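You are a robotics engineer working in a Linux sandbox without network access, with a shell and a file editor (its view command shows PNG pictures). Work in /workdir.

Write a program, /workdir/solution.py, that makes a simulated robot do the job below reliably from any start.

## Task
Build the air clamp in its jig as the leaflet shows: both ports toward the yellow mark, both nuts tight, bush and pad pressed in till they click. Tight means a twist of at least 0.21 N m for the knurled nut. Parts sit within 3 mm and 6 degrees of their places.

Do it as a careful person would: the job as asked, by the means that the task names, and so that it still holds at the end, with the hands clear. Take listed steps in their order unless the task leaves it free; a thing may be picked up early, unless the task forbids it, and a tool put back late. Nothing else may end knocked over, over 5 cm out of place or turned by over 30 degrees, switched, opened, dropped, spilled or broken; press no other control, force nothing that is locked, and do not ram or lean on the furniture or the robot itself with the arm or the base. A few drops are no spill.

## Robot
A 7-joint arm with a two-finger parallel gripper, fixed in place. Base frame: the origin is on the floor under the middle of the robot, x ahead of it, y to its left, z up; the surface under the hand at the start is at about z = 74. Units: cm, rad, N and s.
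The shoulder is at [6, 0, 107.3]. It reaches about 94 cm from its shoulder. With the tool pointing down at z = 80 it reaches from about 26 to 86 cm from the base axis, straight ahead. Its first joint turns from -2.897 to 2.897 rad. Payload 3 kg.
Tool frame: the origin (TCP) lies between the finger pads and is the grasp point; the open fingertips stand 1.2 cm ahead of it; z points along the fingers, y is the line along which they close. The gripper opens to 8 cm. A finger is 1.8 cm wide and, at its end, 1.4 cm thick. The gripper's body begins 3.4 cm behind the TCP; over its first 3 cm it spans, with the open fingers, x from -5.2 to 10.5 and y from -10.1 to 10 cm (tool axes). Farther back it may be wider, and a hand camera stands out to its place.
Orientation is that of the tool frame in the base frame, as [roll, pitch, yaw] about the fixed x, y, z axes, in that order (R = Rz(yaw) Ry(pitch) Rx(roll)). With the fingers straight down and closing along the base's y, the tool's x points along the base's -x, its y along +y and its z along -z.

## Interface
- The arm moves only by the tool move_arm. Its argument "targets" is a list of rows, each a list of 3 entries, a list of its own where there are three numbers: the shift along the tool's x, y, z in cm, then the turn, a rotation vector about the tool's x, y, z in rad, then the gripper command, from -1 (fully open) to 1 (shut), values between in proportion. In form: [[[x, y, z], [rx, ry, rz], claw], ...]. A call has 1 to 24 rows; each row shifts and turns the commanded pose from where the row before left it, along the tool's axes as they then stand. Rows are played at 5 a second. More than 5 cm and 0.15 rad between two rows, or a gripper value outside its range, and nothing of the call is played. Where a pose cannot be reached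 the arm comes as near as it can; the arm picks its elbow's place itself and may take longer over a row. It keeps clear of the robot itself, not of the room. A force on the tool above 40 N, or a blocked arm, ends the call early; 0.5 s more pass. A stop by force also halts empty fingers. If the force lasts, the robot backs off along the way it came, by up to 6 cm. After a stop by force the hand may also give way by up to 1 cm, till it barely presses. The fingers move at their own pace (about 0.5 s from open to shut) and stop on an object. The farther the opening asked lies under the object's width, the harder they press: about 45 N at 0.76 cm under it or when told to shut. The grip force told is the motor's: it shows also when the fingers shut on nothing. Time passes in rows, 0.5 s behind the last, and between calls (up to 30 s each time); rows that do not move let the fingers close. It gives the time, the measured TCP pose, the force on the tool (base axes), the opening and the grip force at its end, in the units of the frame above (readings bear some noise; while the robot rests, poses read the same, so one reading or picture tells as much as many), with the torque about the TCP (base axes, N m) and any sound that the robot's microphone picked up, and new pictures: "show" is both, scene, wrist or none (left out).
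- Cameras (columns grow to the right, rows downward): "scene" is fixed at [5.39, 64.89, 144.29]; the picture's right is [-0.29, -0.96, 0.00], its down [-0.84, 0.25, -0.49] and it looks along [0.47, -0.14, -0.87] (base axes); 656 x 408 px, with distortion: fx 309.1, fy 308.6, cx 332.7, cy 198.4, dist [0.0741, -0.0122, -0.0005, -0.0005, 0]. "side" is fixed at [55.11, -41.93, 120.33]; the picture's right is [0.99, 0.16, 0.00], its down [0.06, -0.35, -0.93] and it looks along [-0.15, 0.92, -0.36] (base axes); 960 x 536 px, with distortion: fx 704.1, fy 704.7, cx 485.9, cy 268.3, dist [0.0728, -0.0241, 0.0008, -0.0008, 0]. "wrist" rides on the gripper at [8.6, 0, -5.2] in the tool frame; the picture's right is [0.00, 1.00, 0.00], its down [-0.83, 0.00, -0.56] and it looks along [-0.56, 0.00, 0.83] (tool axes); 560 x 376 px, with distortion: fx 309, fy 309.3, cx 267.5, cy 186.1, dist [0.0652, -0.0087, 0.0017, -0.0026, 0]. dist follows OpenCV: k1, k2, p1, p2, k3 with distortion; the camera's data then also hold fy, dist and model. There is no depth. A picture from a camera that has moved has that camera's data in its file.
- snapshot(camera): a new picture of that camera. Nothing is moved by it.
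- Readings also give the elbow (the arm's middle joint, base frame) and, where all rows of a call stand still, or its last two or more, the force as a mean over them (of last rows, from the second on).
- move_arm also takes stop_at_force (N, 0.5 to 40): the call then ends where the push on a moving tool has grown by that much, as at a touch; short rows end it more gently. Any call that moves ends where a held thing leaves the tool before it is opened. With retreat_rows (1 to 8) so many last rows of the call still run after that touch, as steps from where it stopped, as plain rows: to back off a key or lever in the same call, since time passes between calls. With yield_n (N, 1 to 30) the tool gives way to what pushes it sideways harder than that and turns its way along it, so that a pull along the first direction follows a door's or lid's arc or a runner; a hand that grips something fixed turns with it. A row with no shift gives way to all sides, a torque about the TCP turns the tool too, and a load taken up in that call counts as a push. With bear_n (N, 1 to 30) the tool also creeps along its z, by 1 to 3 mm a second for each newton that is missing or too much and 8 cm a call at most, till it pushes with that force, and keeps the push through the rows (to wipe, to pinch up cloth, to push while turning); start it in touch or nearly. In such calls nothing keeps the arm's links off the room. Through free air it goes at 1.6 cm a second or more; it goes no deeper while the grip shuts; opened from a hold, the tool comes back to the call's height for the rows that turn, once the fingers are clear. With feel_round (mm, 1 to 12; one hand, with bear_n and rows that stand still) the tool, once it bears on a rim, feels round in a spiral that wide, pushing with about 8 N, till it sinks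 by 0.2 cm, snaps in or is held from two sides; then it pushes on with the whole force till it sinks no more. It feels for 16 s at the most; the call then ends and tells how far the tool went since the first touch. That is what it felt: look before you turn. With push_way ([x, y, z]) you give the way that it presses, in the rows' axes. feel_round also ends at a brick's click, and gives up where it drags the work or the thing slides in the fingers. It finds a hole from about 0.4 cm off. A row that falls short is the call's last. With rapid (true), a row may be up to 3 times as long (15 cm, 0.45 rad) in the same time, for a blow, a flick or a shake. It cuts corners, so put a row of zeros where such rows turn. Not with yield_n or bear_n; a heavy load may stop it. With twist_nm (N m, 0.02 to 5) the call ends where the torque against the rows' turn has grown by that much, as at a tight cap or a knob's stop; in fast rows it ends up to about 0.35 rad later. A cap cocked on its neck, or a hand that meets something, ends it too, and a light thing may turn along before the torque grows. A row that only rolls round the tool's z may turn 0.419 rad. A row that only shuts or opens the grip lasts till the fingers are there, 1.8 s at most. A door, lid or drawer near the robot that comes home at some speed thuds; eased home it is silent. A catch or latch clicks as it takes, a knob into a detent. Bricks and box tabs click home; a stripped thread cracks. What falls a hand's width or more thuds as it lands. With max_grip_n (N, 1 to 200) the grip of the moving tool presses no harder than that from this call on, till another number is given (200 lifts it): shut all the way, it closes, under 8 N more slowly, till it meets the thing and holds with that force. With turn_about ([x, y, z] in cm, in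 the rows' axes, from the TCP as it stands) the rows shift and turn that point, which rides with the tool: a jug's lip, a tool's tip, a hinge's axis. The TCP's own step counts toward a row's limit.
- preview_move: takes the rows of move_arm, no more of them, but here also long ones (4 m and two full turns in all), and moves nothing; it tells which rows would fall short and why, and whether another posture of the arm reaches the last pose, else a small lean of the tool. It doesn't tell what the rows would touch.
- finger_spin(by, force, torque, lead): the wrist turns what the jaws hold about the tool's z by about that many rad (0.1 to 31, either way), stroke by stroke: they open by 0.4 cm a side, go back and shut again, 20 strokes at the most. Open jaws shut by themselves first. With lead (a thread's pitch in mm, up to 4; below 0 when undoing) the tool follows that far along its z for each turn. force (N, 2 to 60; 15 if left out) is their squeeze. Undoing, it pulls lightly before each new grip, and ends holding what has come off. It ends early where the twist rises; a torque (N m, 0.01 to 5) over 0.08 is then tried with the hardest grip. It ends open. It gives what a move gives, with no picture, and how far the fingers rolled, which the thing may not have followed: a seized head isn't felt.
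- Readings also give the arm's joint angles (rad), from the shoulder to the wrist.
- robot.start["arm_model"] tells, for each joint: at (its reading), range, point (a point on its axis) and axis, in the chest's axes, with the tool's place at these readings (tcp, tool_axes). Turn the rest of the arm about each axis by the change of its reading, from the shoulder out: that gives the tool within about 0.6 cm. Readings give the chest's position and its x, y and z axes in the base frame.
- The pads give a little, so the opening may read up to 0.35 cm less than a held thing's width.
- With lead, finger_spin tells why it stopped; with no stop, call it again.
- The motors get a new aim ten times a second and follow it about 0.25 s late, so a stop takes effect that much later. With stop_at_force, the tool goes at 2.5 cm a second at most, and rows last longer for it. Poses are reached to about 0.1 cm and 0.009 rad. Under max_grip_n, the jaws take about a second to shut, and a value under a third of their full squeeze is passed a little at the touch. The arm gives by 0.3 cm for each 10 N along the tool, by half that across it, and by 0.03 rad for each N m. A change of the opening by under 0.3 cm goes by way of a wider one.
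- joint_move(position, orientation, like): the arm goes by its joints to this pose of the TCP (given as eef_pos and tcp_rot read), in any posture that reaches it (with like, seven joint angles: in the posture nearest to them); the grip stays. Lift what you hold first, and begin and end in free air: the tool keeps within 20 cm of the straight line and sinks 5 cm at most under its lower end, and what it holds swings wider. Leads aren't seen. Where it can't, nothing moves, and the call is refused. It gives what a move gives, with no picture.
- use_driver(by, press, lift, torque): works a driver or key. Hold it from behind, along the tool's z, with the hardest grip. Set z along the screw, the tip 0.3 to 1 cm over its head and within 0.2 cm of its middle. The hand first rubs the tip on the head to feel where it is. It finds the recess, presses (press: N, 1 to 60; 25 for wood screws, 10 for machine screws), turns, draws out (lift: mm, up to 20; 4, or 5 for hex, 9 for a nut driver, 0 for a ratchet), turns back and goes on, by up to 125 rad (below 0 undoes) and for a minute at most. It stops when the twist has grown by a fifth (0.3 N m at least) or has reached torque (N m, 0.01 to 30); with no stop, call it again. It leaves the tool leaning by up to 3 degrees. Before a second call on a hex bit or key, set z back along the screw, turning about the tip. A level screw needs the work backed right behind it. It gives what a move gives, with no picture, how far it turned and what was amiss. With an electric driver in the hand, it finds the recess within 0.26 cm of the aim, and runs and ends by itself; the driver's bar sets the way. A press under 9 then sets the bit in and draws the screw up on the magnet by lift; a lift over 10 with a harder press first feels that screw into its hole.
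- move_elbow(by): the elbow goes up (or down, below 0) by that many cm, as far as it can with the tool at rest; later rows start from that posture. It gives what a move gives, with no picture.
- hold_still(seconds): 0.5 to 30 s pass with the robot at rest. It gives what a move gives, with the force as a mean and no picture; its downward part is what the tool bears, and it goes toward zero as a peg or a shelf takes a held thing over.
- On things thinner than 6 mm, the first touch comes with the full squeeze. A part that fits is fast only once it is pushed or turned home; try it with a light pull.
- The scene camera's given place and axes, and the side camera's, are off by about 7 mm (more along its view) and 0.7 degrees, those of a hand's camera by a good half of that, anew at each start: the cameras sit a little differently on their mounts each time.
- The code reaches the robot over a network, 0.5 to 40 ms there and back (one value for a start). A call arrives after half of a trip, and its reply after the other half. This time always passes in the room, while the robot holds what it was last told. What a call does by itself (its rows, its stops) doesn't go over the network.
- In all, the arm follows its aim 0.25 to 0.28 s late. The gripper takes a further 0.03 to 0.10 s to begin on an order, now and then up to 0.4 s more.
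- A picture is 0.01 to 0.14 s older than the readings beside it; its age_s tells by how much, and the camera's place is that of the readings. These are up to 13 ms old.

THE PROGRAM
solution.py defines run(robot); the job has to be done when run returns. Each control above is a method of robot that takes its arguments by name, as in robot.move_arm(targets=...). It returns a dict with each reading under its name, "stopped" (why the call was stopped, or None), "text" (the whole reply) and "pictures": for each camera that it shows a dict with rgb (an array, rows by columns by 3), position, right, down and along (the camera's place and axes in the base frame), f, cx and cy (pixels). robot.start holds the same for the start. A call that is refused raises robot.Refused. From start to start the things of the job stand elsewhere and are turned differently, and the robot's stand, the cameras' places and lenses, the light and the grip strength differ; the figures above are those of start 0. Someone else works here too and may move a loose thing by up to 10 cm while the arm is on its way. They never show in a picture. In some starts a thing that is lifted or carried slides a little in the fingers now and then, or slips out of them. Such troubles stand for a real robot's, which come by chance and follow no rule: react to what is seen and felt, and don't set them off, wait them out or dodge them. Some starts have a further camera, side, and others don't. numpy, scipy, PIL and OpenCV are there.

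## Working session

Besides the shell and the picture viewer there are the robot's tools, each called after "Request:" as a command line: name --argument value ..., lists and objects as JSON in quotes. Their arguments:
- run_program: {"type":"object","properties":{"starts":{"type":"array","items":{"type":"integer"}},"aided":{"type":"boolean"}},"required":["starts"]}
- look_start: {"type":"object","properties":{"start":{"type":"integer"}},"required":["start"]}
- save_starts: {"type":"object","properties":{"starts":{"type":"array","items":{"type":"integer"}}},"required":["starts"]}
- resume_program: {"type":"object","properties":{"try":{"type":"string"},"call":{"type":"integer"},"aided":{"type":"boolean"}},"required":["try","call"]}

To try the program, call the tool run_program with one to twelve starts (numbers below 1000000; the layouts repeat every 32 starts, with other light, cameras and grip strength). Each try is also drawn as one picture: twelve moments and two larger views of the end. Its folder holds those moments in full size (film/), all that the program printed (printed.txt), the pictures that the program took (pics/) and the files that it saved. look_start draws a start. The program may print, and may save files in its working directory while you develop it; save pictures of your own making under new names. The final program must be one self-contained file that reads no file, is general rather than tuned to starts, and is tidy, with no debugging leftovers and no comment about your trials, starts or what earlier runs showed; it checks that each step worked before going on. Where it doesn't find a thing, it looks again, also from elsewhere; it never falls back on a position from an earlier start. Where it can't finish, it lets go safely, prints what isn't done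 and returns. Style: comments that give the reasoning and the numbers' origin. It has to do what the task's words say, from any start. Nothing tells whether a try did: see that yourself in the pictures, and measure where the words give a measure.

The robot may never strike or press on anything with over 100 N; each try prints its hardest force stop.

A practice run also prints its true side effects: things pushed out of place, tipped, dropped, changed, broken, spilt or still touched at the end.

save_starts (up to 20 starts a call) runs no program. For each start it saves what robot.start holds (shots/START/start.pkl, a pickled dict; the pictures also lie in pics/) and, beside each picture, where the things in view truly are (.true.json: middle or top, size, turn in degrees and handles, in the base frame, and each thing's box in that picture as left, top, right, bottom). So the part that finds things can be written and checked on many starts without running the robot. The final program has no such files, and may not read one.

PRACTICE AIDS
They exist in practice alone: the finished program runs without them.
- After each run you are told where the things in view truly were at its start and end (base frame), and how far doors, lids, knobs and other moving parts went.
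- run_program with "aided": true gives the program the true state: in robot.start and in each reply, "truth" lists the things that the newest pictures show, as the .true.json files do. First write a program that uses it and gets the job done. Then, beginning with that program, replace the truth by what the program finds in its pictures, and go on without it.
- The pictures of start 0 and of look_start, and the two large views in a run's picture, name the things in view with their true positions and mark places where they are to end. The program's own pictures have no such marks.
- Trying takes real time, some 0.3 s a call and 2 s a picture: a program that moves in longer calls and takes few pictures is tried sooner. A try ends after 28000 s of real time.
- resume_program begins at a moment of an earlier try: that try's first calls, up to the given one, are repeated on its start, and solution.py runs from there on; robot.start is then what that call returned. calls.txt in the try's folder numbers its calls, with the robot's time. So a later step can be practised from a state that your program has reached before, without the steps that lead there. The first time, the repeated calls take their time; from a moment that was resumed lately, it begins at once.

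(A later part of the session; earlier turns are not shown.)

```bash
cd /workdir; cat src/e_plan.py src/g_build.py
```

```text
# --------------------------------------------------------------------------------------- grips

LEANS = (0.0, -0.15, 0.15, -0.3, 0.3, -0.45, 0.45, -0.6, 0.6)
TIGHT = 0.25                    # least clearance that is accepted


class Grip:
    """How a kind of part is held: across `width`, the fingertips `tips` above its underside.

    A round part is gripped on its axis from any side. A block is gripped at one of its `spots`
    along its length, with the hand at one of `turns` to it. `play` is the gap at each open finger.
    A part that has fallen over is gripped at `waist` along its axis.
    """

    def __init__(self, width, tips, play=0.6, leans=LEANS, spots=(0.0,), turns=None, waist=None):
        self.width, self.tips, self.play, self.waist = width, tips, play, waist
        self.leans, self.spots, self.turns = leans, spots, turns

    def tool(self, spot, turn, lean):
        """In the part's axes. A leaning finger reaches lowest with one corner, so the grip moves toward that."""
        R = tool_axes(turn, lean)
        anchor = np.array([PAD_HALF * np.clip(lean / 0.785, -1, 1), 0.0, TIP])
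        rise = (PAD_HALF - abs(anchor[0])) * np.sin(abs(lean))
        return Pose((spot, 0.0, self.tips + rise) - R @ anchor, R)

    def ways(self, pose):
        """Each way to hold the part: what stays the same while it is carried, the tool, a cost."""
        for lean, spot in product(self.leans, self.spots):
            for turn, cost in self.turns or [(k * np.pi / 18, 0.0) for k in range(36)]:
                yield (lean, spot, turn) if self.turns else lean, pose @ self.tool(spot, turn, lean), cost + 0.8 * abs(lean)


GRIPS = {
    # The body cannot be reached between the tie rods, so the block is lifted by one of them;
    # closing along the line of the rods lets the pads, not friction, bear its overhang.
    "rear block": Grip(0.76, 10.4, 0.8, LEANS[:7], (-TIE, TIE),
                       [(side + off, abs(off)) for side in (-np.pi / 2, np.pi / 2) for off in (0, -0.4, 0.4)]),
    # 3 cm off the middle the fingers miss the port and the hand's body misses the piston rod.
    "front block": Grip(4.96, 0.8, 0.6, LEANS, (-3.1, 3.1), [(0.0, 0.0), (np.pi, 0.0)]),
    # Only a hand that leans far gets down between the tie rods.
    "ring": Grip(3.0, 0.12, 0.5, LEANS + (-0.85,), waist=0.4),
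    "barrel": Grip(4.66, 6.3, waist=6.0),
    "piston": Grip(1.16, 9.8, 0.8, waist=5.0),
    "spacer": Grip(2.4, 0.9, waist=1.3),
    "bush": Grip(2.64, 1.65, waist=1.85),
    "washer": Grip(2.3, 0.07, 0.5, waist=0.2),
    "nut": Grip(2.96, 1.1, 0.5, waist=1.35),         # the fingertips stay above the jig's plate and the bush
    "pad": Grip(2.6, 0.6, waist=1.3),
}


def reachable(tool, sideways=0.47):
    """Within the arm's stretch, off the robot's own body, and with the wrist joints mid-range."""
    outward, aside, _ = pointing(tool)
    spare = 0.3 * (outward > 0.6)                    # pointing far out, joint 5 takes over part of the turn
    return (stretch(tool) < 71.0 and apart(wrist_point(tool), SHOULDER) > 22.0 and abs(aside) < sideways
            and HEADING_RANGE[0] <= twist_of(tool) <= HEADING_RANGE[1] + spare)


def worth(gap):
    """Half a cm of clearance covers the errors; more is welcome but counts for little."""
    return np.interp(gap, (0.0, 0.5, 2.0), (0.0, 0.6, 0.85))


def grip_options(part, pose, play, spheres, bench_z):
    """For the part standing at `pose`: the best tool pose for each way of holding it, with a merit."""
    grip, own, options = GRIPS[part.kind], part.spheres(pose), {}
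    spheres = spheres[np.hypot(*(spheres[:, :2] - pose.p[:2]).T) < 48.0]
    for key, tool, cost in grip.ways(pose):
        cost += 0.03 * abs(twist_of(tool) - sum(HEADING_RANGE) / 2)
        if not reachable(tool) or (key in options and options[key][0] >= worth(np.inf) - cost):
            continue
        gap = clearance(tool, grip.width + 2 * play, spheres, bench_z, own)
        merit = worth(gap) - cost
        if gap > TIGHT and (key not in options or merit > options[key][0]):
            options[key] = merit, tool
    return options


def pairings(take, put):
    """The ways of holding that suit both ends of a carry, best first: (merit, take pose, put pose)."""
    pairs = [(min(take[key][0], put[key][0]) + 0.2 * max(take[key][0], put[key][0]), take[key][1], put[key][1])
             for key in take if key in put]
    return sorted(pairs, key=lambda pair: -pair[0])


def cross_grips(part, spheres, bench_z):
    """Tool poses, with merits, that take a fallen round part across its axis at all kinds of lean.

    It is best held in the pads' front half; beside a step only their end or a corner gets at it.
    A flat part may also be taken askew, as the closing fingers square it.
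    """
    grip, own, options = GRIPS[part.kind], part.spheres(), {}
    waist, flat = part.pose.apply(UP * grip.waist), part.shape.high[2] < part.shape.high[0]
    for side, lean in product(range(36), (-0.88, -0.6, -0.3, 0.0, 0.25, 0.46)):      # the ends: just off the bench
        R = tool_axes(part.azimuth + side * np.pi / 18, lean)
        skew = abs(R[:, 1] @ part.pose.R[:, 2])
        if skew > 0.1 + 0.4 * flat:
            continue
        for aside, ahead in ((0.0, 0.55), (0.0, 0.95), (0.6, 0.95), (-0.6, 0.95), (0.0, TIP)):
            tool = Pose(waist - R @ (aside, 0.0, ahead), R)
            tool = tool.shifted(UP * max(part.floor + 0.1 - tips_height(tool), 0.0))
            if tool.local(waist)[2] > TIP + 0.05 or not reachable(tool):
                continue
            gap = clearance(tool, grip.width + 2 * grip.play, spheres, bench_z, own)
            if gap > TIGHT:
                options[side, lean] = worth(gap) - ahead ** 2 - abs(aside) / 2 - 2 * skew, tool
                break
    return options


def drags(part, spheres, bench_z):
    """Poses in which the shut fingertips bear on a part's top, for the stroke that best draws it into the open."""
    own, walls = part.spheres(), spheres[spheres[:, 2] > part.middle[2]]
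    spots = [part.middle + polar(k * np.pi / 3, 0.7 * part.shape.high[0] * (k > 0)) for k in range(7)]
    spots = [np.r_[spot[:2], own[np.hypot(*(own[:, :2] - spot[:2]).T) < 0.6 * part.shape.reach, 2].max(initial=0.0)]
             for spot in spots]

    def room(stroke):
        """The narrowest place on its way counts most."""
        gaps = [(np.hypot(*(walls[:, :3] - part.middle - k * stroke)[:, :2].T) - walls[:, 3]).min() for k in (0.2, 0.5, 1.0)]
        return min(gaps) + 0.2 * gaps[-1]

    def gap(tool):
        return clearance(tool, 0.0, spheres, bench_z, own) if reachable(tool) else 0.0

    axes = [(tool_axes(k * np.pi / 18, lean), lean) for lean in (*LEANS, -0.85, -1.0) for k in range(36)]
    tools = [(Pose(spot - R @ (PAD_HALF * np.sign(lean), 0.0, TIP), R), lean)    # their lowest edge is on the spot
             for spot in spots for R, lean in axes]
    tools = [(start, tool, lean) for tool, lean in tools if (start := gap(tool)) > TIGHT]
    for stroke in sorted((polar(k * np.pi / 6, 2.8) for k in range(12)), key=room, reverse=True):
        options = {(k, *stroke): (worth(min(start, end)) - 0.5 * abs(lean), tool)
                   for k, (start, tool, lean) in enumerate(tools) if (end := gap(tool.shifted(stroke))) > TIGHT}
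        if options:
            return options
    return {}


def landing(part, holds, places, spheres, bench_z):
    """The best way to put a part down, as near upright as it will go: (hold, its pose, tool).

    `holds` are poses of the part in the hand, with merits. Leaning the hand the other way tips the part
    by up to 1.3 rad at bench level, and one let go within 0.33 rad of a rest drops into that.
    """
    ways = []
    for (merit, hold), lean in product(holds, np.arange(-1.2, 0.5, 0.04)):
        tilt = Pose(R=tool_axes(0.0, lean) @ hold.R).tilt
        rest = min(RESTS.get(part.kind, (0,)), key=lambda rest: abs(rest - tilt))
        ways.append((abs(rest - tilt) > 0.33, rest + 2 * abs(rest - tilt) - 0.4 * merit, hold, lean))
    for _, _, hold, lean in sorted(ways, key=lambda way: way[:2]):
        # Not a twist of half a turn: a hand that lies low and points straight out brings joint 5 to its end.
        for twist, place in product((0.0, 0.5, -0.5, 1.0, -1.0, 1.6, 2.2, 2.7), places):
            pose = part.shape.laid(place, tool_axes(bearing(place) + twist, lean) @ hold.R)
            tool = pose @ hold.inverse()
            drop = UP * max(bench_z + 0.05 - tips_height(tool), 0.0)             # the fingertips may get there first
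            tool = tool.shifted(drop)
            if drop[2] > 0.9 or tool.apply(HAND_CORNERS)[:, 2].min() < bench_z + TIGHT:
                break
            own = part.spheres(pose.shifted(drop))
            if reachable(tool, 1.0) and clearance(tool, 8.0, spheres, bench_z, own) > TIGHT:
                return hold, pose.shifted(drop), tool
    raise Trouble("there is no way to put the " + part.kind + " down")


# ------------------------------------------------------------------------------------ assembly

PITCH = 0.125                   # of the M8 tie rods
SNUG, PROOF, TORQUE = 0.15, 0.22, 0.3        # N m: half way; just over the 0.21 asked for; that and a margin
STROKE = 1.95                   # any wider, and a finger would come within 7 mm of the piston rod
SHORT = 0.08                    # a nut is first run down to this gap: twice the error of its height
NUDGES = [polar(2.4 * k, 0.05 * max(k - 1, 0) ** 0.5) for k in range(10)]     # a spiral as wide as a fit may be off


class Assembly(Worker):
    """The leaflet's steps. The heights of the seats follow from the parts' sizes."""

    def __init__(self, robot):
        super().__init__(robot)
        self.built = {}
        self.wrenches = {}                           # for each nut on its rod: the tool, from the nut, as a stroke begins

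    def on(self, part, z, x=0.0):
        """A seat that follows the part as that is measured anew; the ports go toward the mark."""
        return lambda: standing(*part.pose.apply((x, 0, z)), self.jig.pose.yaw)

    def line_up(self, seat, put, height, mate, views, nudge):
        """Brings the held part upright onto the axis of `seat()`, and measures it and its mate there."""
        arm = self.arm

        def place():
            return Pose([*(seat().p + nudge)[:2], height], seat().R)

        if not views:
            self.travel(self.tool_for(place(), put))
        elif arm.feel(self.tool_for(place(), put), 6.0, look=True) and self.height() > height + 0.3:
            raise Mishap("the " + self.held.kind + " touched something above its place")
        views.append(self.look())
        self.measure_held(views[-1])
        if mate is not self.jig:
            fit([mate], views, self.parts, (0.1, 0.1, 0, 0, 0, 0.01), search=0, radii=(3, 2, 1.5))
            score, seen = support(mate, views, self.parts)
            if seen > 0.35 and score < 0.35:
                raise Trouble("the " + mate.kind + " is no longer in its place")
        if len(views) > 1:
            arm.trim(lambda: (place().p - self.held.world(arm.tool).p) * (1, 1, 0), 0.055)

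    def insert(self, kind, seat, entries, mate, end=None, slack=0.25, put=None):
        """Fetches a part and lowers it onto its seat, or to the height `end` if it is to slide the rest.

        It is lined up 3 cm over the first of the heights `entries`, where it has to go into or onto
        something, and 3 mm over each. Where it catches, it is lifted that far and tried a little aside.
        """
        goal = seat().p[2] if end is None else end
        put = put or self.make_room(self.loose(kind)[0], Pose([*seat().p[:2], goal], seat().R), 0.25)
        tool = self.fetch(kind, put)
        heights, views = [entries[0] + 3.0] + [entry + 0.3 for entry in entries], []
        ahead = heights
        self.arm.sounds.clear()
        for tries, nudge in enumerate(NUDGES):
            try:
                for height in ahead:
                    self.line_up(seat, tool, height, mate, views, nudge)
                self.lower(goal - 0.4 * (end is None), 6.0 + min(tries, 3))
            except Mishap:
                if self.holding() or apart(self.held.world(self.arm.tool).p, seat().p) > 0.5:
                    raise
            # What slips out right over its place may have dropped in; the check that follows will tell.
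            if self.height() < goal + slack or not self.holding():
                return
            ahead = [min((height for height in heights if height > self.height()), default=heights[0])]
            self.arm.feel(self.arm.aim.shifted(UP * (ahead[0] + 0.3 - self.height())), 15.0)
        raise Mishap("the " + kind + " does not go in")

    def leave(self, seat, play=0.3):
        """Lets go of the part on its seat and checks that it is there."""
        part = self.held
        self.let_go(seat, play)
        self.confirm(part)

    def confirm(self, part):
        """Looks from further sides, and from right above, while the part shows too little to tell."""
        part.fitted, views = True, []
        needed = 0.5 if part.kind in RESTS else 0.66             # a block that sits askew still fits in part
        further = self.views_of(np.r_[part.pose.p[:2], part.top], self.jig.top + 29.0 - part.top, (0.6, 2.2), (-0.4,))
        for view in chain([self.look()], further):
            views.append(view)
            fit([part], views, self.parts, (0.1, 0.1, 0.05, 0, 0, 0.02), search=0, radii=(3, 2, 1.5))
            score, seen = support(part, views, self.parts)
            score *= not TINT[part.kind] or tinted(part, views, self.parts)      # the seat has round edges too
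            if score > needed + 0.1 and seen > 0.25:
                break
        if score < needed:
            self.parts.remove(part)
            self.examine(Part(part.kind, part.pose))             # it may lie askew on its seat
            raise Mishap("the " + part.kind + " is not in its place")
        self.built[part.kind] = part

    def press_home(self, seat, straddle):
        """Presses the held part in till it clicks: first in the grip, then with the fingertips."""
        arm, part = self.arm, self.held
        for force in (12.0, 17.0):                   # from about 20 N on the part slides in the fingers
            if self.holding() and not arm.clicked:
                self.lower(self.height() - 0.9, force, 0.5)
        upright = tool_axes(heading_of(arm.aim.R))
        self.let_go(seat)
        if not arm.clicked:
            self.travel(Pose([*seat.p[:2], part.top + TIP + 1.5], upright), straddle)
            for force in (20.0, 32.0):
                if not arm.clicked:
                    arm.feel(Pose([*seat.p[:2], part.top + TIP - 1.2], upright), force, 0.6, rest=2)
            arm.play(arm.line(arm.aim.shifted(UP * 6.0), 1.0))
        self.confirm(part)
        if not arm.clicked:
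            raise Trouble("the " + part.kind + " does not click in")

    def stroke(self, angle, step, torque):
        """From open fingers at a nut: grips and turns. Returns how far, and whether the torque stopped it.

        finger_spin is of no use here: its strokes of over 2.5 rad swing a finger into the piston rod.
        """
        arm, start = self.arm, self.arm.aim
        arm.claw = 1.0
        arm.play([start, start, start.shifted(-0.06 * UP)])          # 2 N keep it on the thread
        if arm.opening < GRIPS["nut"].width - 0.5:
            raise Trouble("a nut has come off its rod")
        before = heading_of(arm.tool.R)
        stopped = arm.roll(angle, step, twist_nm=torque)
        return wrap(before - heading_of(arm.tool.R)), bool(stopped)

    def turn_back(self, nut, look):
        """Opens the fingers, follows the nut down and turns the hand back for the next stroke."""
        arm, start = self.arm, self.wrenches[nut]
        arm.set_opening(GRIPS["nut"].width + 0.8)
        arm.play([arm.aim] + arm.line(Pose(nut.pose.p + start.p, arm.aim.R), 0.5))
        arm.roll(wrap(heading_of(arm.aim.R) - heading_of(start.R)), look=look)

    def run_down(self, tip, seat):
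        """Starts the held nut on its thread and runs it down to just short of the washer."""
        arm, nut, held = self.arm, self.held, self.holding()
        self.wrenches[nut] = Pose(arm.tool.p - [*tip.p[:2], self.height()], arm.aim.R)
        nut.pose, nut.held, self.held = standing(*tip.p[:2], self.height() if held else tip.p[2]), False, None
        if held:
            arm.roll(STROKE, bear_n=3.0)
        for count in range(32):                      # 17 strokes do it if the thread catches at once
            self.turn_back(nut, look=count % 2 == 0)
            if count % 2 == 0:
                view, expected = self.look(), nut.pose.p[2]
                fit([nut], [view], self.parts, (0, 0, 0.2, 0, 0, 0), search=0, radii=(4, 3, 2, 1.5))
                if support(nut, [view], self.parts)[0] < 0.25:
                    self.parts.remove(nut)
                    raise Mishap("the nut has come off the rod")
                if abs(nut.pose.p[2] - expected) < 0.05:             # averaging beats one picture's 0.2 mm
                    nut.pose.p[2] = (nut.pose.p[2] + 2 * expected) / 3
            left = (nut.pose.p[2] - seat.p[2] - SHORT) / PITCH * 2 * np.pi
            if left < 0.3:
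                break
            turned, stopped = self.stroke(min(left, STROKE), 0.4, SNUG)
            nut.pose.p[2] -= PITCH * turned / (2 * np.pi)
            if stopped and left > 3 * STROKE:
                raise Trouble("a nut binds on its thread")
        else:
            raise Trouble("a nut does not run down")
        arm.play(arm.line(arm.aim.shifted(UP * 5.0), 1.0), look=True)
        self.confirm(nut)

    def wrench(self, nut, torque):
        """Gives a nut one stroke. Returns how far it turned till it met the torque; inf if it did not."""
        arm, start = self.arm, self.wrenches[nut].shifted(nut.pose.p)
        self.travel(start.shifted(UP * 4.0), GRIPS["nut"].width + 1.0)
        if arm.feel(start, 6.0, rest=1):
            raise Mishap("the hand touched something on its way to a nut")
        arm.trim(lambda: start.p - arm.tool.p, 0.08)
        # The torque rises by 0.5 N m per rad or more, and a stop takes 0.3 s: so, slowly.
        turned, stopped = self.stroke(STROKE * 0.6, 0.05, torque)
        arm.set_opening(GRIPS["nut"].width + 1.0)
        arm.play([arm.aim] * 2 + arm.line(arm.aim.shifted(UP * 5.0), 1.5))
        return turned if stopped else np.inf

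    def tighten(self):
        """Goes from nut to nut, a stroke each: one pulled down alone would tip the front block."""
        def both(torque):
            return max(self.wrench(nut, torque) for nut in self.wrenches if nut.fitted)

        if not any(both(SNUG) < np.inf for _ in range(12)):
            raise Trouble("the nuts do not come down")
        for rounds in range(6):
            if both(TORQUE) < 0.2:                   # each met it straight away
                return
            # A weak grip slips before the full torque; what it has reached is then put to the test.
            if rounds >= 2 and both(PROOF) < 0.6:
                return
        raise Trouble("the nuts do not come tight")

    # ---- the steps

    def clear_site(self):
        """Moves away the parts that the hand could hardly get at once the clamp stands."""
        clamp = [Part(kind, self.jig.pose.shifted(UP * (PLATE + z)))
                 for kind, z in (("rear block", 0.0), ("barrel", 2.0), ("piston", 3.4), ("front block", 9.4))]

        def ease(part, pose, extra):
            return max((merit for merit, _ in self.options(part, pose, None, self.movable(), extra).values()), default=-1)

        for part in self.movable():
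            if part.kind != "rear block" and ease(part, part.pose, clamp) < min(0.3, ease(part, part.pose, ()) - 0.1):
                self.make_room(part, part.pose)
                self.restage(part, lambda pose, _: ease(part, pose, clamp) > 0.5)

    def rear_block(self):
        seat = self.on(self.jig, PLATE)
        self.insert("rear block", seat, [self.jig.top], self.jig)
        if not self.holding():                       # it may rest on a fence's edge: it is seated anew, by feel
            raise Mishap("the rear block slipped out")
        self.leave(seat())

    def first_ring(self):
        rear = self.built["rear block"]
        seat = self.on(rear, 2.6)
        self.insert("ring", seat, [rear.pose.p[2] + 3.2], rear)
        self.leave(seat(), 0.2)

    def barrel(self):
        rear = self.built["rear block"]
        seat = self.on(rear, 2.0)
        self.insert("barrel", seat, [self.built["ring"].top], rear)
        self.leave(seat())

    def piston(self):
        barrel = self.built["barrel"]
        seat = self.on(barrel, 1.4)
        self.insert("piston", seat, [barrel.top], barrel)
        self.leave(seat())

    def onto_rod(self, kind, z):
        """The part is led down the piston rod until the palm is 6 mm from the rod's tip."""
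        piston = self.built["piston"]
        seat = self.on(piston, z)
        self.insert(kind, seat, [piston.top], piston, piston.top + 0.6 - PALM - TIP - GRIPS[kind].tips)
        self.leave(seat())

    def front_block(self):
        """It meets the piston rod first, and the tie rods once its 5.5 mm boss is past their tips."""
        rear = self.built["rear block"]
        seat = self.on(rear, 9.4)
        self.insert("front block", seat, [self.built["piston"].top, rear.top - 0.55], rear)
        self.leave(seat())

    def bush(self):
        piston, front = self.built["piston"], self.built["front block"]
        seat = self.on(piston, front.top - 1.4 - piston.pose.p[2])
        self.insert("bush", seat, [piston.top], piston, slack=0.5)
        self.press_home(seat(), 1.5)

    def washer(self, x):
        """The fingertips reach below the washer, so it is let go 3 mm over the block."""
        rear = self.built["rear block"]
        seat = self.on(rear, 12.0, x)
        self.insert("washer", seat, [rear.top], rear, seat().p[2] + 0.3)
        self.leave(seat())

    def nut(self, x):
        """The hand stands upright, so that its strokes lie evenly about the line of the rods."""
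        rear = self.built["rear block"]
        tip = self.on(rear, 13.1, x)
        tools = [tip() @ GRIPS["nut"].tool(0.0, side + STROKE / 2, 0.0) for side in (0.0, np.pi)]
        tool = min(tools, key=lambda tool: abs(twist_of(tool) - STROKE / 2 - sum(HEADING_RANGE) / 2))
        self.insert("nut", tip, [rear.top], rear, put={0.0: (worth(np.inf), tool)})
        self.run_down(tip(), self.on(rear, 12.4, x)())

    def pad(self):
        piston = self.built["piston"]
        seat = self.on(piston, 11.6)
        self.insert("pad", seat, [piston.top], piston, slack=0.5)
        self.press_home(seat(), 0.6)

    def steps(self):
        return [("room round the jig", self.clear_site), ("rear block", self.rear_block),
                ("first ring", self.first_ring), ("barrel", self.barrel), ("piston", self.piston),
                ("spacer", partial(self.onto_rod, "spacer", 1.6)), ("second ring", partial(self.onto_rod, "ring", 3.6)),
                ("front block", self.front_block), ("bush", self.bush),
                ("first washer", partial(self.washer, -TIE)), ("second washer", partial(self.washer, TIE)),
                ("first nut", partial(self.nut, -TIE)), ("second nut", partial(self.nut, TIE)),
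                ("tightening", self.tighten), ("pad", self.pad)]

    def attempt(self, name, step):
        for tries in range(7):
            try:
                if tries:
                    self.recover()
                return step()
            except Mishap as mishap:
                print(f"{name}: {mishap}.")
        raise Trouble("it went wrong too often")

    def withdraw(self):
        """Leaves nothing in the fingers and takes the hand clear of everything."""
        arm = self.arm
        with suppress(Trouble, self.robot.Refused):
            self.empty_hand()
        if self.held:                                # no good place was found: it is lowered where it is
            self.lower(self.bench_z - 0.4, 4.0, 2.5)
        arm.set_opening(min(arm.opening + 0.8, 8.0))
        arm.play([], rest=3)
        self.rise(CLEAR_Z)


def run(robot):
    job = Assembly(robot)
    steps = job.steps()
    try:
        job.survey()
        while steps:
            job.attempt(*steps[0])
            steps.pop(0)
    except (Trouble, robot.Refused) as trouble:
        print(f"Stopped: {trouble}. Not done: {', '.join(name for name, _ in steps)}.")
    job.withdraw()
```

```bash
cd /workdir; ls runs/036_start91; cat runs/036_start91/printed.txt | head -30; sed -n 1,380p runs/036_start91/log.txt | cut -c1-190 | grep -n "" | sed -n 30,200p
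```

```text
calls.txt
film
film.png
log.pkl
log.txt
pics
printed.txt
solution.py
rear block: the rear block does not go in.
rear block: the rear block does not go in.
rear block: the rear block slipped out.
30:   #20 t76 move_arm 7 {'show': 'wrist'} -> -27.70 5.32 88.55  F[ 0.  0. -4.]  op 0.75  aim[ 0.19 -0.02  0.04]
31:      fit v15/1 rear block (-27.57 9.53 76.89 | yaw -90.9 tilt -0.1 0.6) d[0.05 0.09 0.05] sup 0.84/0.85 hand [-1.57 -3.97 11.64]
32:      fit v15/1 rear block (-27.57 9.52 76.91 | yaw -90.9 tilt -0.1 0.7) d[0.06 0.09 0.03] sup 0.85/0.85 hand [-1.56 -3.97 11.62]
33:< pick held (-27.57 9.52 76.91 | yaw -90.9 tilt -0.1 0.7) 
34:> line_up 78.69 jig 
35:   #21 t78 move_arm 5  -> -27.63 5.18 96.35  F[-1. -0. -4.]  op 0.75  aim[ 0.12  0.13 -0.06]
36:   #22 t82 move_arm 16  -> 4.28 -0.02 96.31  F[-0.  0. -4.]  op 0.75  aim[ 0.06 -0.04 -0.02]
37:   #23 t84 move_arm 7 {'show': 'wrist'} -> 4.35 0.05 90.33  F[ 0.  1. -5.]  op 0.74  aim[-0.01 -0.11 -0.04]
38:      fit v16/1 rear block (0.28 0.87 78.54 | yaw -1.2 tilt -0.8 -2.5) d[ 0.78 -0.04  0.19] sup 0.57/0.87 hand [-0.77 -4.01 11.81]
39:      fit v16/1 rear block (0.25 0.64 78.69 | yaw -0.7 tilt -0.7 -1.3) d[0.56 0.03 0.04] sup 0.45/0.86 hand [-1.   -3.95 11.67]
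40:< line_up held (0.25 0.64 78.69 | yaw -0.7 tilt -0.7 -1.3) 
41:> line_up 75.99 jig 
42:   #24 t87 move_arm 12 {'stop_at_force': 6.0, 'show': 'wrist'} -> 4.13 -0.38 87.55  F[-1.  0. -4.]  op 0.74  aim[0.11 0.1  0.05]
43:      fit v17/1 rear block (-0.10 0.20 75.85 | yaw -0.4 tilt 0.4 -0.6) d[ 0.32 -0.06  0.1 ] sup 0.60/0.88 hand [-0.68 -4.01 11.77]
44:      fit v17/1 rear block (-0.04 0.25 75.95 | yaw -0.2 tilt -0.0 -0.9) d[ 0.38 -0.03  0.  ] sup 0.57/0.86 hand [-0.62 -3.98 11.67]
45:   #25 t88 move_arm 3  -> 4.19 -0.52 87.58  F[-0. -0. -3.]  op 0.74  aim[0.08 0.06 0.02]
46:   #26 t89 move_arm 3  -> 4.21 -0.59 87.53  F[ 0. -0. -4.]  op 0.74  aim[0.05 0.06 0.07]
47:< line_up held (0.04 0.03 75.93 | yaw -0.2 tilt -0.0 -0.9) 
48:> lower 74.59 6.00 
49:   #27 t91 move_arm 10 {'stop_at_force': 6.0} -> 4.25 -0.50 87.34  F[ 1.  0. -3.]  op 0.75 stopped in row 4: the force on the tool changed by as much as was asked; the commanded pose now lie
50:< lower held (0.10 0.12 75.73 | yaw -0.2 tilt -0.1 -0.9) True
51:   #28 t92 move_arm 4 {'stop_at_force': 15.0} -> 4.16 -0.67 87.81  F[ 1.  0. -3.]  op 0.75  aim[0.1  0.14 0.09]
52:> line_up 75.99 jig 
53:   #29 t94 move_arm 6 {'stop_at_force': 6.0, 'show': 'wrist'} -> 4.06 -0.48 87.52  F[-0. -0. -4.]  op 0.74  aim[0.12 0.06 0.08]
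54:      fit v18/1 rear block (-0.13 -0.02 76.00 | yaw -0.2 tilt -0.0 -0.4) d[ 0.07 -0.01 -0.08] sup 0.60/0.86 hand [-0.55 -3.99 11.59]
55:      fit v18/1 rear block (-0.16 -0.07 75.93 | yaw -0.0 tilt 0.2 0.1) d[ 0.01 -0.02 -0.01] sup 0.60/0.86 hand [-0.61 -3.99 11.66]
56:   #30 t95 move_arm 3  -> 4.26 -0.40 87.56  F[ 0.  0. -4.]  op 0.74  aim[0.03 0.03 0.04]
57:< line_up held (0.04 0.00 75.97 | yaw -0.0 tilt 0.2 0.1) 
58:> lower 74.59 7.00 
59:   #31 t96 move_arm 10 {'stop_at_force': 7.0} -> 4.19 -0.37 87.28  F[ 0.  0. -2.]  op 0.74 stopped in row 4: the force on the tool changed by as much as was asked; the commanded pose now lie
60:< lower held (-0.03 0.04 75.69 | yaw -0.0 tilt 0.2 0.1) True
61:   #32 t98 move_arm 4 {'stop_at_force': 15.0} -> 4.21 -0.39 87.85  F[-1.  0. -4.]  op 0.74  aim[0.08 0.02 0.04]
62:> line_up 75.99 jig 
63:   #33 t99 move_arm 5 {'stop_at_force': 6.0, 'show': 'wrist'} -> 4.13 -0.54 87.56  F[-0. -0. -3.]  op 0.74  aim[0.09 0.08 0.04]
64:      fit v19/1 rear block (-0.12 -0.11 76.00 | yaw -1.0 tilt -0.0 -0.7) d[ 0.01 -0.04 -0.03] sup 0.59/0.86 hand [-0.6  -4.03 11.63]
65:      fit v19/1 rear block (-0.10 -0.17 75.97 | yaw 0.1 tilt 0.2 0.2) d[-0.04  0.01  0.  ] sup 0.55/0.86 hand [-0.66 -3.99 11.66]
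66:   #34 t101 move_arm 3  -> 4.17 -0.41 87.50  F[-0.  0. -4.]  op 0.74  aim[0.14 0.05 0.1 ]
67:   #35 t102 move_arm 3  -> 4.29 -0.37 87.55  F[ 0.  0. -4.]  op 0.74  aim[0.09 0.02 0.05]
68:< line_up held (0.06 -0.01 75.96 | yaw 0.1 tilt 0.2 0.2) 
69:> lower 74.59 8.00 
70:   #36 t103 move_arm 10 {'stop_at_force': 8.0} -> 4.35 -0.33 87.29  F[-1.  0. -3.]  op 0.74 stopped in row 5: the force on the tool changed by as much as was asked; the commanded pose now li
71:< lower held (0.09 0.02 75.71 | yaw 0.1 tilt 0.4 0.2) True
72:   #37 t105 move_arm 4 {'stop_at_force': 15.0} -> 4.30 -0.44 87.91  F[ 0. -0. -4.]  op 0.74  aim[ 0.08  0.09 -0.04]
73:> line_up 75.99 jig 
74:   #38 t106 move_arm 6 {'stop_at_force': 6.0, 'show': 'wrist'} -> 4.09 -0.37 87.57  F[-0. -0. -4.]  op 0.74  aim[0.08 0.04 0.03]
75:      fit v20/1 rear block (0.00 0.28 75.88 | yaw -0.4 tilt -0.4 -0.8) d[ 0.33 -0.01  0.07] sup 0.57/0.88 hand [-0.33 -4.   11.73]
76:      fit v20/1 rear block (-0.00 0.27 75.95 | yaw -0.3 tilt -0.3 -0.4) d[ 0.31 -0.02  0.  ] sup 0.55/0.86 hand [-0.34 -4.   11.67]
77:   #39 t108 move_arm 3  -> 4.09 -0.60 87.63  F[-0.  1. -2.]  op 0.74  aim[ 0.08  0.13 -0.03]
78:< line_up held (-0.00 0.04 76.01 | yaw -0.3 tilt -0.3 -0.4) 
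79:> lower 74.59 9.00 
80:   #40 t109 move_arm 10 {'stop_at_force': 9.0} -> 4.14 -0.52 87.31  F[ 0.  0. -3.]  op 0.74 stopped in row 5: the force on the tool changed by as much as was asked; the commanded pose now li
81:< lower held (0.02 0.14 75.70 | yaw -0.3 tilt -0.2 -0.5) True
82:   #41 t110 move_arm 4 {'stop_at_force': 15.0} -> 4.13 -0.55 87.90  F[ 1. -0. -4.]  op 0.74  aim[0.04 0.08 0.01]
83:> line_up 75.99 jig 
84:   #42 t112 move_arm 6 {'stop_at_force': 6.0, 'show': 'wrist'} -> 4.03 -0.75 87.59  F[-1. -1. -4.]  op 0.74  aim[0.07 0.14 0.01]
85:      fit v21/1 rear block (-0.18 -0.41 76.01 | yaw 0.7 tilt -0.0 -0.0) d[-0.21  0.02 -0.01] sup 0.50/0.86 hand [-0.56 -3.98 11.66]
86:      fit v21/1 rear block (-0.18 -0.32 76.00 | yaw 0.9 tilt 0.2 -0.2) d[-0.13 -0.01 -0.01] sup 0.50/0.86 hand [-0.47 -4.01 11.66]
87:   #43 t114 move_arm 3  -> 4.02 -0.58 87.56  F[-1. -0. -4.]  op 0.74  aim[0.18 0.15 0.04]
88:   #44 t115 move_arm 3  -> 4.21 -0.53 87.54  F[ 1. -0. -5.]  op 0.74  aim[0.09 0.15 0.06]
89:< line_up held (-0.00 -0.10 75.95 | yaw 0.9 tilt 0.2 -0.2) 
90:> lower 74.59 9.00 
91:   #45 t116 move_arm 10 {'stop_at_force': 9.0} -> 4.22 -0.43 87.29  F[ 1.  0. -3.]  op 0.74 stopped in row 6: the force on the tool changed by as much as was asked; the commanded pose now li
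92:< lower held (0.01 0.02 75.70 | yaw 0.9 tilt 0.3 -0.3) True
93:   #46 t118 move_arm 4 {'stop_at_force': 15.0} -> 4.16 -0.55 87.90  F[ 0. -0. -4.]  op 0.74  aim[ 0.14  0.17 -0.02]
94:> line_up 75.99 jig 
95:   #47 t119 move_arm 5 {'stop_at_force': 6.0, 'show': 'wrist'} -> 4.09 -0.59 87.56  F[ 1.  0. -4.]  op 0.74  aim[0.17 0.17 0.04]
96:      fit v22/1 rear block (-0.05 -0.05 75.94 | yaw 0.4 tilt 0.0 0.0) d[ 0.1  -0.01  0.01] sup 0.46/0.87 hand [-0.37 -4.02 11.66]
97:      fit v22/1 rear block (-0.07 -0.04 75.95 | yaw 0.1 tilt -0.0 -0.3) d[ 0.1  -0.02 -0.  ] sup 0.49/0.87 hand [-0.37 -4.04 11.65]
98:   #48 t120 move_arm 3  -> 4.20 -0.55 87.57  F[ 0.  0. -4.]  op 0.74  aim[0.17 0.17 0.03]
99:< line_up held (0.05 -0.00 75.96 | yaw 0.1 tilt -0.0 -0.3) 
100:> lower 74.59 9.00 
101:   #49 t122 move_arm 10 {'stop_at_force': 9.0} -> 4.26 -0.52 87.28  F[-0.  0. -3.]  op 0.74 stopped in row 5: the force on the tool changed by as much as was asked; the commanded pose now li
102:< lower held (0.08 0.05 75.69 | yaw 0.0 tilt 0.1 -0.3) True
103:   #50 t124 move_arm 4 {'stop_at_force': 15.0} -> 4.29 -0.53 87.89  F[ 1. -0. -4.]  op 0.74  aim[ 0.08  0.15 -0.  ]
104:> line_up 75.99 jig 
105:   #51 t125 move_arm 6 {'stop_at_force': 6.0, 'show': 'wrist'} -> 3.98 -0.63 87.61  F[-1. -1. -5.]  op 0.74  aim[ 0.08  0.18 -0.01]
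106:      fit v23/1 rear block (-0.14 0.16 76.20 | yaw 0.1 tilt 0.0 -1.0) d[ 0.25 -0.04 -0.2 ] sup 0.45/0.86 hand [-0.12 -4.08 11.45]
107:      fit v23/1 rear block (-0.19 -0.03 76.01 | yaw -0.1 tilt 0.0 -0.2) d[ 0.06 -0.01  0.  ] sup 0.43/0.86 hand [-0.3  -4.05 11.66]
108:   #52 t126 move_arm 3  -> 3.98 -0.63 87.58  F[-1. -0. -5.]  op 0.74  aim[0.14 0.24 0.02]
109:   #53 t128 move_arm 3  -> 4.04 -0.51 87.54  F[ 0. -0. -4.]  op 0.74  aim[0.14 0.19 0.06]
110:< line_up held (-0.12 0.09 75.94 | yaw -0.1 tilt 0.0 -0.2) 
111:> lower 74.59 9.00 
112:   #54 t129 move_arm 10 {'stop_at_force': 9.0} -> 4.14 -0.44 87.28  F[-0. -2. -2.]  op 0.74 stopped in row 5: the force on the tool changed by as much as was asked; the commanded pose now li
113:< lower held (-0.06 0.17 75.69 | yaw -0.1 tilt 0.2 -0.2) True
114:   #55 t131 move_arm 4 {'stop_at_force': 15.0} -> 4.14 -0.47 87.82  F[-0. -0. -3.]  op 0.74  aim[0.04 0.14 0.06]
115:> line_up 75.99 jig 
116:   #56 t132 move_arm 6 {'stop_at_force': 6.0, 'show': 'wrist'} -> 4.15 -0.83 87.60  F[ 0.  0. -4.]  op 0.74  aim[0.05 0.16 0.  ]
117:      fit v24/1 rear block (-0.08 -0.20 76.08 | yaw -0.1 tilt 1.1 0.3) d[ 0.   -0.07 -0.08] sup 0.46/0.88 hand [-0.3  -4.11 11.58]
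118:      fit v24/1 rear block (-0.04 -0.22 76.01 | yaw -0.3 tilt 0.2 -0.1) d[ 0.   -0.03 -0.01] sup 0.40/0.87 hand [-0.3  -4.07 11.64]
119:   #57 t134 move_arm 3  -> 4.15 -0.83 87.57  F[ 0. -0. -4.]  op 0.74  aim[0.1  0.24 0.03]
120:   #58 t135 move_arm 3  -> 4.16 -0.71 87.59  F[ 1. -1. -4.]  op 0.74  aim[0.15 0.19 0.01]
121:   #59 t136 move_arm 3  -> 4.17 -0.71 87.59  F[ 0. -0. -4.]  op 0.74  aim[0.19 0.18 0.01]
122:   #60 t137 move_arm 3  -> 4.33 -0.76 87.66  F[ 0. -1. -5.]  op 0.74  aim[ 0.07  0.23 -0.06]
123:   #61 t138 move_arm 3  -> 4.33 -0.76 87.66  F[-1.  0. -5.]  op 0.74  aim[ 0.    0.25 -0.06]
124:< line_up held (0.14 -0.16 76.07 | yaw -0.3 tilt 0.2 -0.1) 
125:> lower 74.59 9.00 
126:   #62 t140 move_arm 11 {'stop_at_force': 9.0} -> 4.23 -0.66 87.28  F[ 0. -1. -2.]  op 0.74 stopped in row 6: the force on the tool changed by as much as was asked; the commanded pose now li
127:< lower held (0.00 -0.05 75.70 | yaw -0.3 tilt 0.4 -0.2) True
128:   #63 t141 move_arm 4 {'stop_at_force': 15.0} -> 4.28 -0.83 87.91  F[-0.  0. -4.]  op 0.74  aim[ 0.04  0.32 -0.04]
129:> line_up 75.99 jig 
130:   #64 t143 move_arm 5 {'stop_at_force': 6.0, 'show': 'wrist'} -> 4.09 -0.68 87.63  F[-0.  0. -3.]  op 0.74  aim[ 0.11  0.25 -0.03]
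131:      fit v25/1 rear block (-0.08 -0.16 76.03 | yaw 0.6 tilt 0.5 0.7) d[-0.03 -0.02 -0.01] sup 0.48/0.88 hand [-0.33 -4.09 11.63]
132:      fit v25/1 rear block (-0.07 -0.12 76.03 | yaw 0.1 tilt 0.1 0.0) d[ 0.01 -0.03 -0.01] sup 0.46/0.87 hand [-0.29 -4.1  11.63]
133:   #65 t144 move_arm 3  -> 4.18 -0.46 87.68  F[-0.  0. -4.]  op 0.74  aim[ 0.11  0.19 -0.08]
134:< line_up held (0.03 0.13 76.08 | yaw 0.1 tilt 0.1 -0.1) 
135:> lower 74.59 9.00 
136:   #66 t146 move_arm 11 {'stop_at_force': 9.0} -> 4.09 -0.45 87.31  F[ 0. -0. -1.]  op 0.74 stopped in row 6: the force on the tool changed by as much as was asked; the commanded pose now li
137:< lower held (-0.11 0.14 75.73 | yaw 0.1 tilt 0.3 -0.1) True
138:   #67 t147 move_arm 4 {'stop_at_force': 15.0} -> 4.06 -0.47 87.86  F[ 1. -1. -3.]  op 0.74  aim[0.23 0.2  0.02]
139:> line_up 75.99 jig 
140:   #68 t149 move_arm 7 {'stop_at_force': 6.0, 'show': 'wrist'} -> 3.87 -0.90 87.51  F[-1. -0. -5.]  op 0.74  aim[0.13 0.28 0.09]
141:      fit v26/1 rear block (-0.24 -0.31 76.00 | yaw 0.8 tilt 0.1 0.6) d[ 0.04  0.04 -0.08] sup 0.48/0.87 hand [-0.25 -4.06 11.55]
142:      fit v26/1 rear block (-0.29 -0.34 75.91 | yaw -0.0 tilt 0.2 0.1) d[-0.  0. -0.] sup 0.47/0.88 hand [-0.29 -4.1  11.63]
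143:   #69 t150 move_arm 3  -> 4.01 -0.70 87.44  F[-0.  0. -4.]  op 0.74  aim[0.1  0.27 0.16]
144:   #70 t152 move_arm 3  -> 4.01 -0.70 87.44  F[ 0.  0. -4.]  op 0.74  aim[0.12 0.32 0.16]
145:   #71 t153 move_arm 3  -> 4.08 -0.59 87.50  F[ 0.  1. -4.]  op 0.74  aim[0.06 0.27 0.1 ]
146:   #72 t154 move_arm 3  -> 4.05 -0.66 87.57  F[ 0.  0. -5.]  op 0.74  aim[0.06 0.31 0.03]
147:< line_up held (-0.11 -0.09 75.97 | yaw -0.0 tilt 0.2 0.1) 
148:> lower 74.59 9.00 
149:   #73 t155 move_arm 10 {'stop_at_force': 9.0} -> 4.09 -0.64 87.29  F[ 0. -1. -2.]  op 0.74 stopped in row 5: the force on the tool changed by as much as was asked; the commanded pose now li
150:< lower held (-0.11 -0.05 75.71 | yaw -0.0 tilt 0.3 0.1) True
151:   #74 t157 move_arm 4 {'stop_at_force': 15.0} -> 3.87 -0.64 87.94  F[-1. -1. -4.]  op 0.74  aim[ 0.24  0.29 -0.06]
152:> recover 
153:> empty_hand 
154:   #75 t158 move_arm 3  -> 3.90 -0.63 87.93  F[ 0.  0. -3.]  op 0.74  aim[ 0.21  0.28 -0.05]
155:> set_down 
156:   #76 t159 move_arm 2  -> 3.92 -0.68 89.86  F[ 0. -0. -3.]  op 0.73  aim[0.19 0.33 0.02]
157:   #77 t164 move_arm 24  -> 18.22 -9.51 89.82  F[-0.  0. -4.]  op 0.74  aim[0.14 0.2  0.06]
158:   #78 t166 move_arm 8  -> 21.18 -12.26 89.97  F[-0. -1. -4.]  op 0.74  aim[ 0.08  0.33 -0.09]
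159:   #79 t168 move_arm 5 {'show': 'wrist'} -> 21.07 -12.16 87.62  F[-0. -1. -4.]  op 0.74  aim[0.19 0.23 0.05]
160:      fit v27/1 rear block (24.71 -13.99 75.87 | yaw 170.9 tilt 1.3 2.2) d[0.48 0.01 0.12] sup 0.48/0.89 hand [ 0.2  -4.09 11.75]
161:      fit v27/1 rear block (24.64 -14.00 75.98 | yaw 170.7 tilt 1.3 2.1) d[0.52 0.07 0.  ] sup 0.47/0.88 hand [ 0.23 -4.03 11.63]
162:> lower 73.66 4.00 
163:   #80 t170 move_arm 14 {'stop_at_force': 4.0} -> 21.11 -12.16 86.11  F[-0. -0. -3.]  op 0.74 stopped in row 9: the force on the tool changed by as much as was asked; the commanded pose now 
164:< lower held (24.69 -14.01 74.48 | yaw 170.7 tilt 1.3 2.2) True
165:> let_go 0.50 
166:   #81 t172 move_arm 2  -> 21.11 -12.16 86.11  F[1. 0. 0.]  op 1.75  aim[0.02 0.08 0.  ]
167:   #82 t176 move_arm 17 {'stop_at_force': 10.0, 'show': 'wrist'} -> 21.14 -12.28 91.14  F[-0.  0. -0.]  op 1.75  aim[-0.01  0.19 -0.03]
168:> search 
169:   #83 t177 move_arm 6  -> 21.15 -12.14 103.95  F[ 0. -0.  0.]  op 1.75  aim[-0.02  0.05  0.04]
170:   #84 t179 move_arm 7 {'show': 'wrist'} -> 13.64 -9.34 104.03  F[-1. -0.  0.]  op 1.75  aim[-0.03  0.1  -0.04]
171:   #85 t181 move_arm 7 {'show': 'wrist'} -> 1.90 -12.67 104.00  F[-0.  0.  0.]  op 1.75  aim[ 0.13  0.18 -0.01]
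172:   #86 t183 move_arm 7 {'show': 'wrist'} -> -8.00 -5.75 103.96  F[0. 0. 1.]  op 1.75  aim[-0.01 -0.13  0.03]
173:      find [] -> []
174:   #87 t184 move_arm 1  -> -8.00 -5.75 103.96  F[-1. -1.  1.]  op 1.75  aim[-0.   -0.04  0.03]
175:> make_room rear block 0.25 
176:< make_room  
177:> pick rear block 
178:   #88 t185 move_arm 2  -> -8.00 -5.75 103.96  F[-0. -0.  0.]  op 1.75  aim[-0.   -0.04  0.03]
179:   #89 t189 move_arm 14  -> 29.14 -14.56 94.16  F[-0. -1.  0.]  op 2.35  aim[-0.03  0.04 -0.17]
180:   #90 t190 move_arm 4 {'show': 'wrist'} -> 29.12 -14.63 92.91  F[ 0. -0.  0.]  op 2.35  aim[-0.02  0.11 -0.27]
181:      fit v31/1 rear block (25.03 -13.82 74.06 | yaw 172.4 tilt 0.3 1.0) d[ 0.37 -0.11  0.  ] sup 0.44/1.00 
182:   #91 t195 move_arm 21 {'stop_at_force': 6.0, 'show': 'wrist'} -> 29.51 -14.10 85.48  F[ 1. -0. -0.]  op 2.35  aim[-0.06 -0.11  0.16]
183:      fit v32/2 rear block (25.00 -13.82 74.06 | yaw 172.9 tilt 0.3 1.0) d[-0.01  0.02  0.  ] sup 0.45/0.87 
184:   #92 t196 move_arm 3  -> 29.42 -14.12 85.60  F[-1. -1.  0.]  op 2.35  aim[-0.02 -0.13  0.15]
185:   #93 t197 move_arm 3  -> 29.42 -14.12 85.60  F[-0. -0. -0.]  op 0.73  aim[-0.02 -0.13  0.15]
186:   #94 t199 move_arm 7 {'show': 'wrist'} -> 29.43 -14.15 88.63  F[-0. -0. -4.]  op 0.73  aim[-0.04 -0.1   0.12]
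187:      fit v33/1 rear block (25.11 -13.58 76.96 | yaw 172.9 tilt -0.5 -0.0) d[-0.24 -0.09  0.13] sup 0.42/0.83 hand [-0.13  4.31 11.69]
188:      fit v33/1 rear block (25.08 -13.66 77.06 | yaw 172.9 tilt -0.1 0.4) d[-0.16 -0.06  0.04] sup 0.43/0.83 hand [-0.05  4.34 11.59]
189:< pick held (25.08 -13.66 77.06 | yaw 172.9 tilt -0.1 0.4) 
190:> line_up 78.69 jig 
191:   #95 t200 move_arm 2  -> 29.55 -14.16 90.20  F[-0. -0. -4.]  op 0.73  aim[-0.16 -0.1   0.06]
192:   #96 t206 move_arm 24  -> 2.96 -1.00 90.01  F[ 0.  0. -3.]  op 0.73  aim[-0.11 -0.21  0.25]
193:   #97 t208 move_arm 8  -> -4.27 0.12 90.02  F[ 0. -0. -4.]  op 0.73  aim[-0.15 -0.1   0.24]
194:   elbow [28.01, 10.44, 129.39] -> [26.2, 11.99, 129.53] [0.262, 0.606, 0.56, 1.772, -0.417, 0.873, -2.896] -> [0.394, 0.565, 0.407, 1.778, -0.297, 0.846, -2.967]
195:   #98 t209 move_elbow 0 {'by': 20.0} -> -4.24 0.14 90.06  F[-0.  0. -4.] h-1.59 Mz-0.01 op 0.73 out of reach, approached as far as the arm can: row 1 aim[-0.17 -0.12  0.2 ]
196:   #99 t210 move_arm 4 {'show': 'wrist'} -> -4.24 0.13 90.06  F[-1. -0. -4.]  op 0.73  aim[-0.18 -0.11  0.2 ]
197:      fit v34/1 rear block (0.16 0.56 78.37 | yaw -0.0 tilt 0.1 -2.1) d[ 0.47 -0.03  0.14] sup 0.52/0.84 hand [ 0.42  4.31 11.73]
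198:      fit v34/1 rear block (0.10 0.56 78.48 | yaw -0.1 tilt 0.3 -1.3) d[ 0.47 -0.09  0.03] sup 0.50/0.83 hand [ 0.42  4.25 11.62]
199:< line_up held (0.10 0.56 78.48 | yaw -0.1 tilt 0.3 -1.3) 
200:> line_up 75.99 jig 
```

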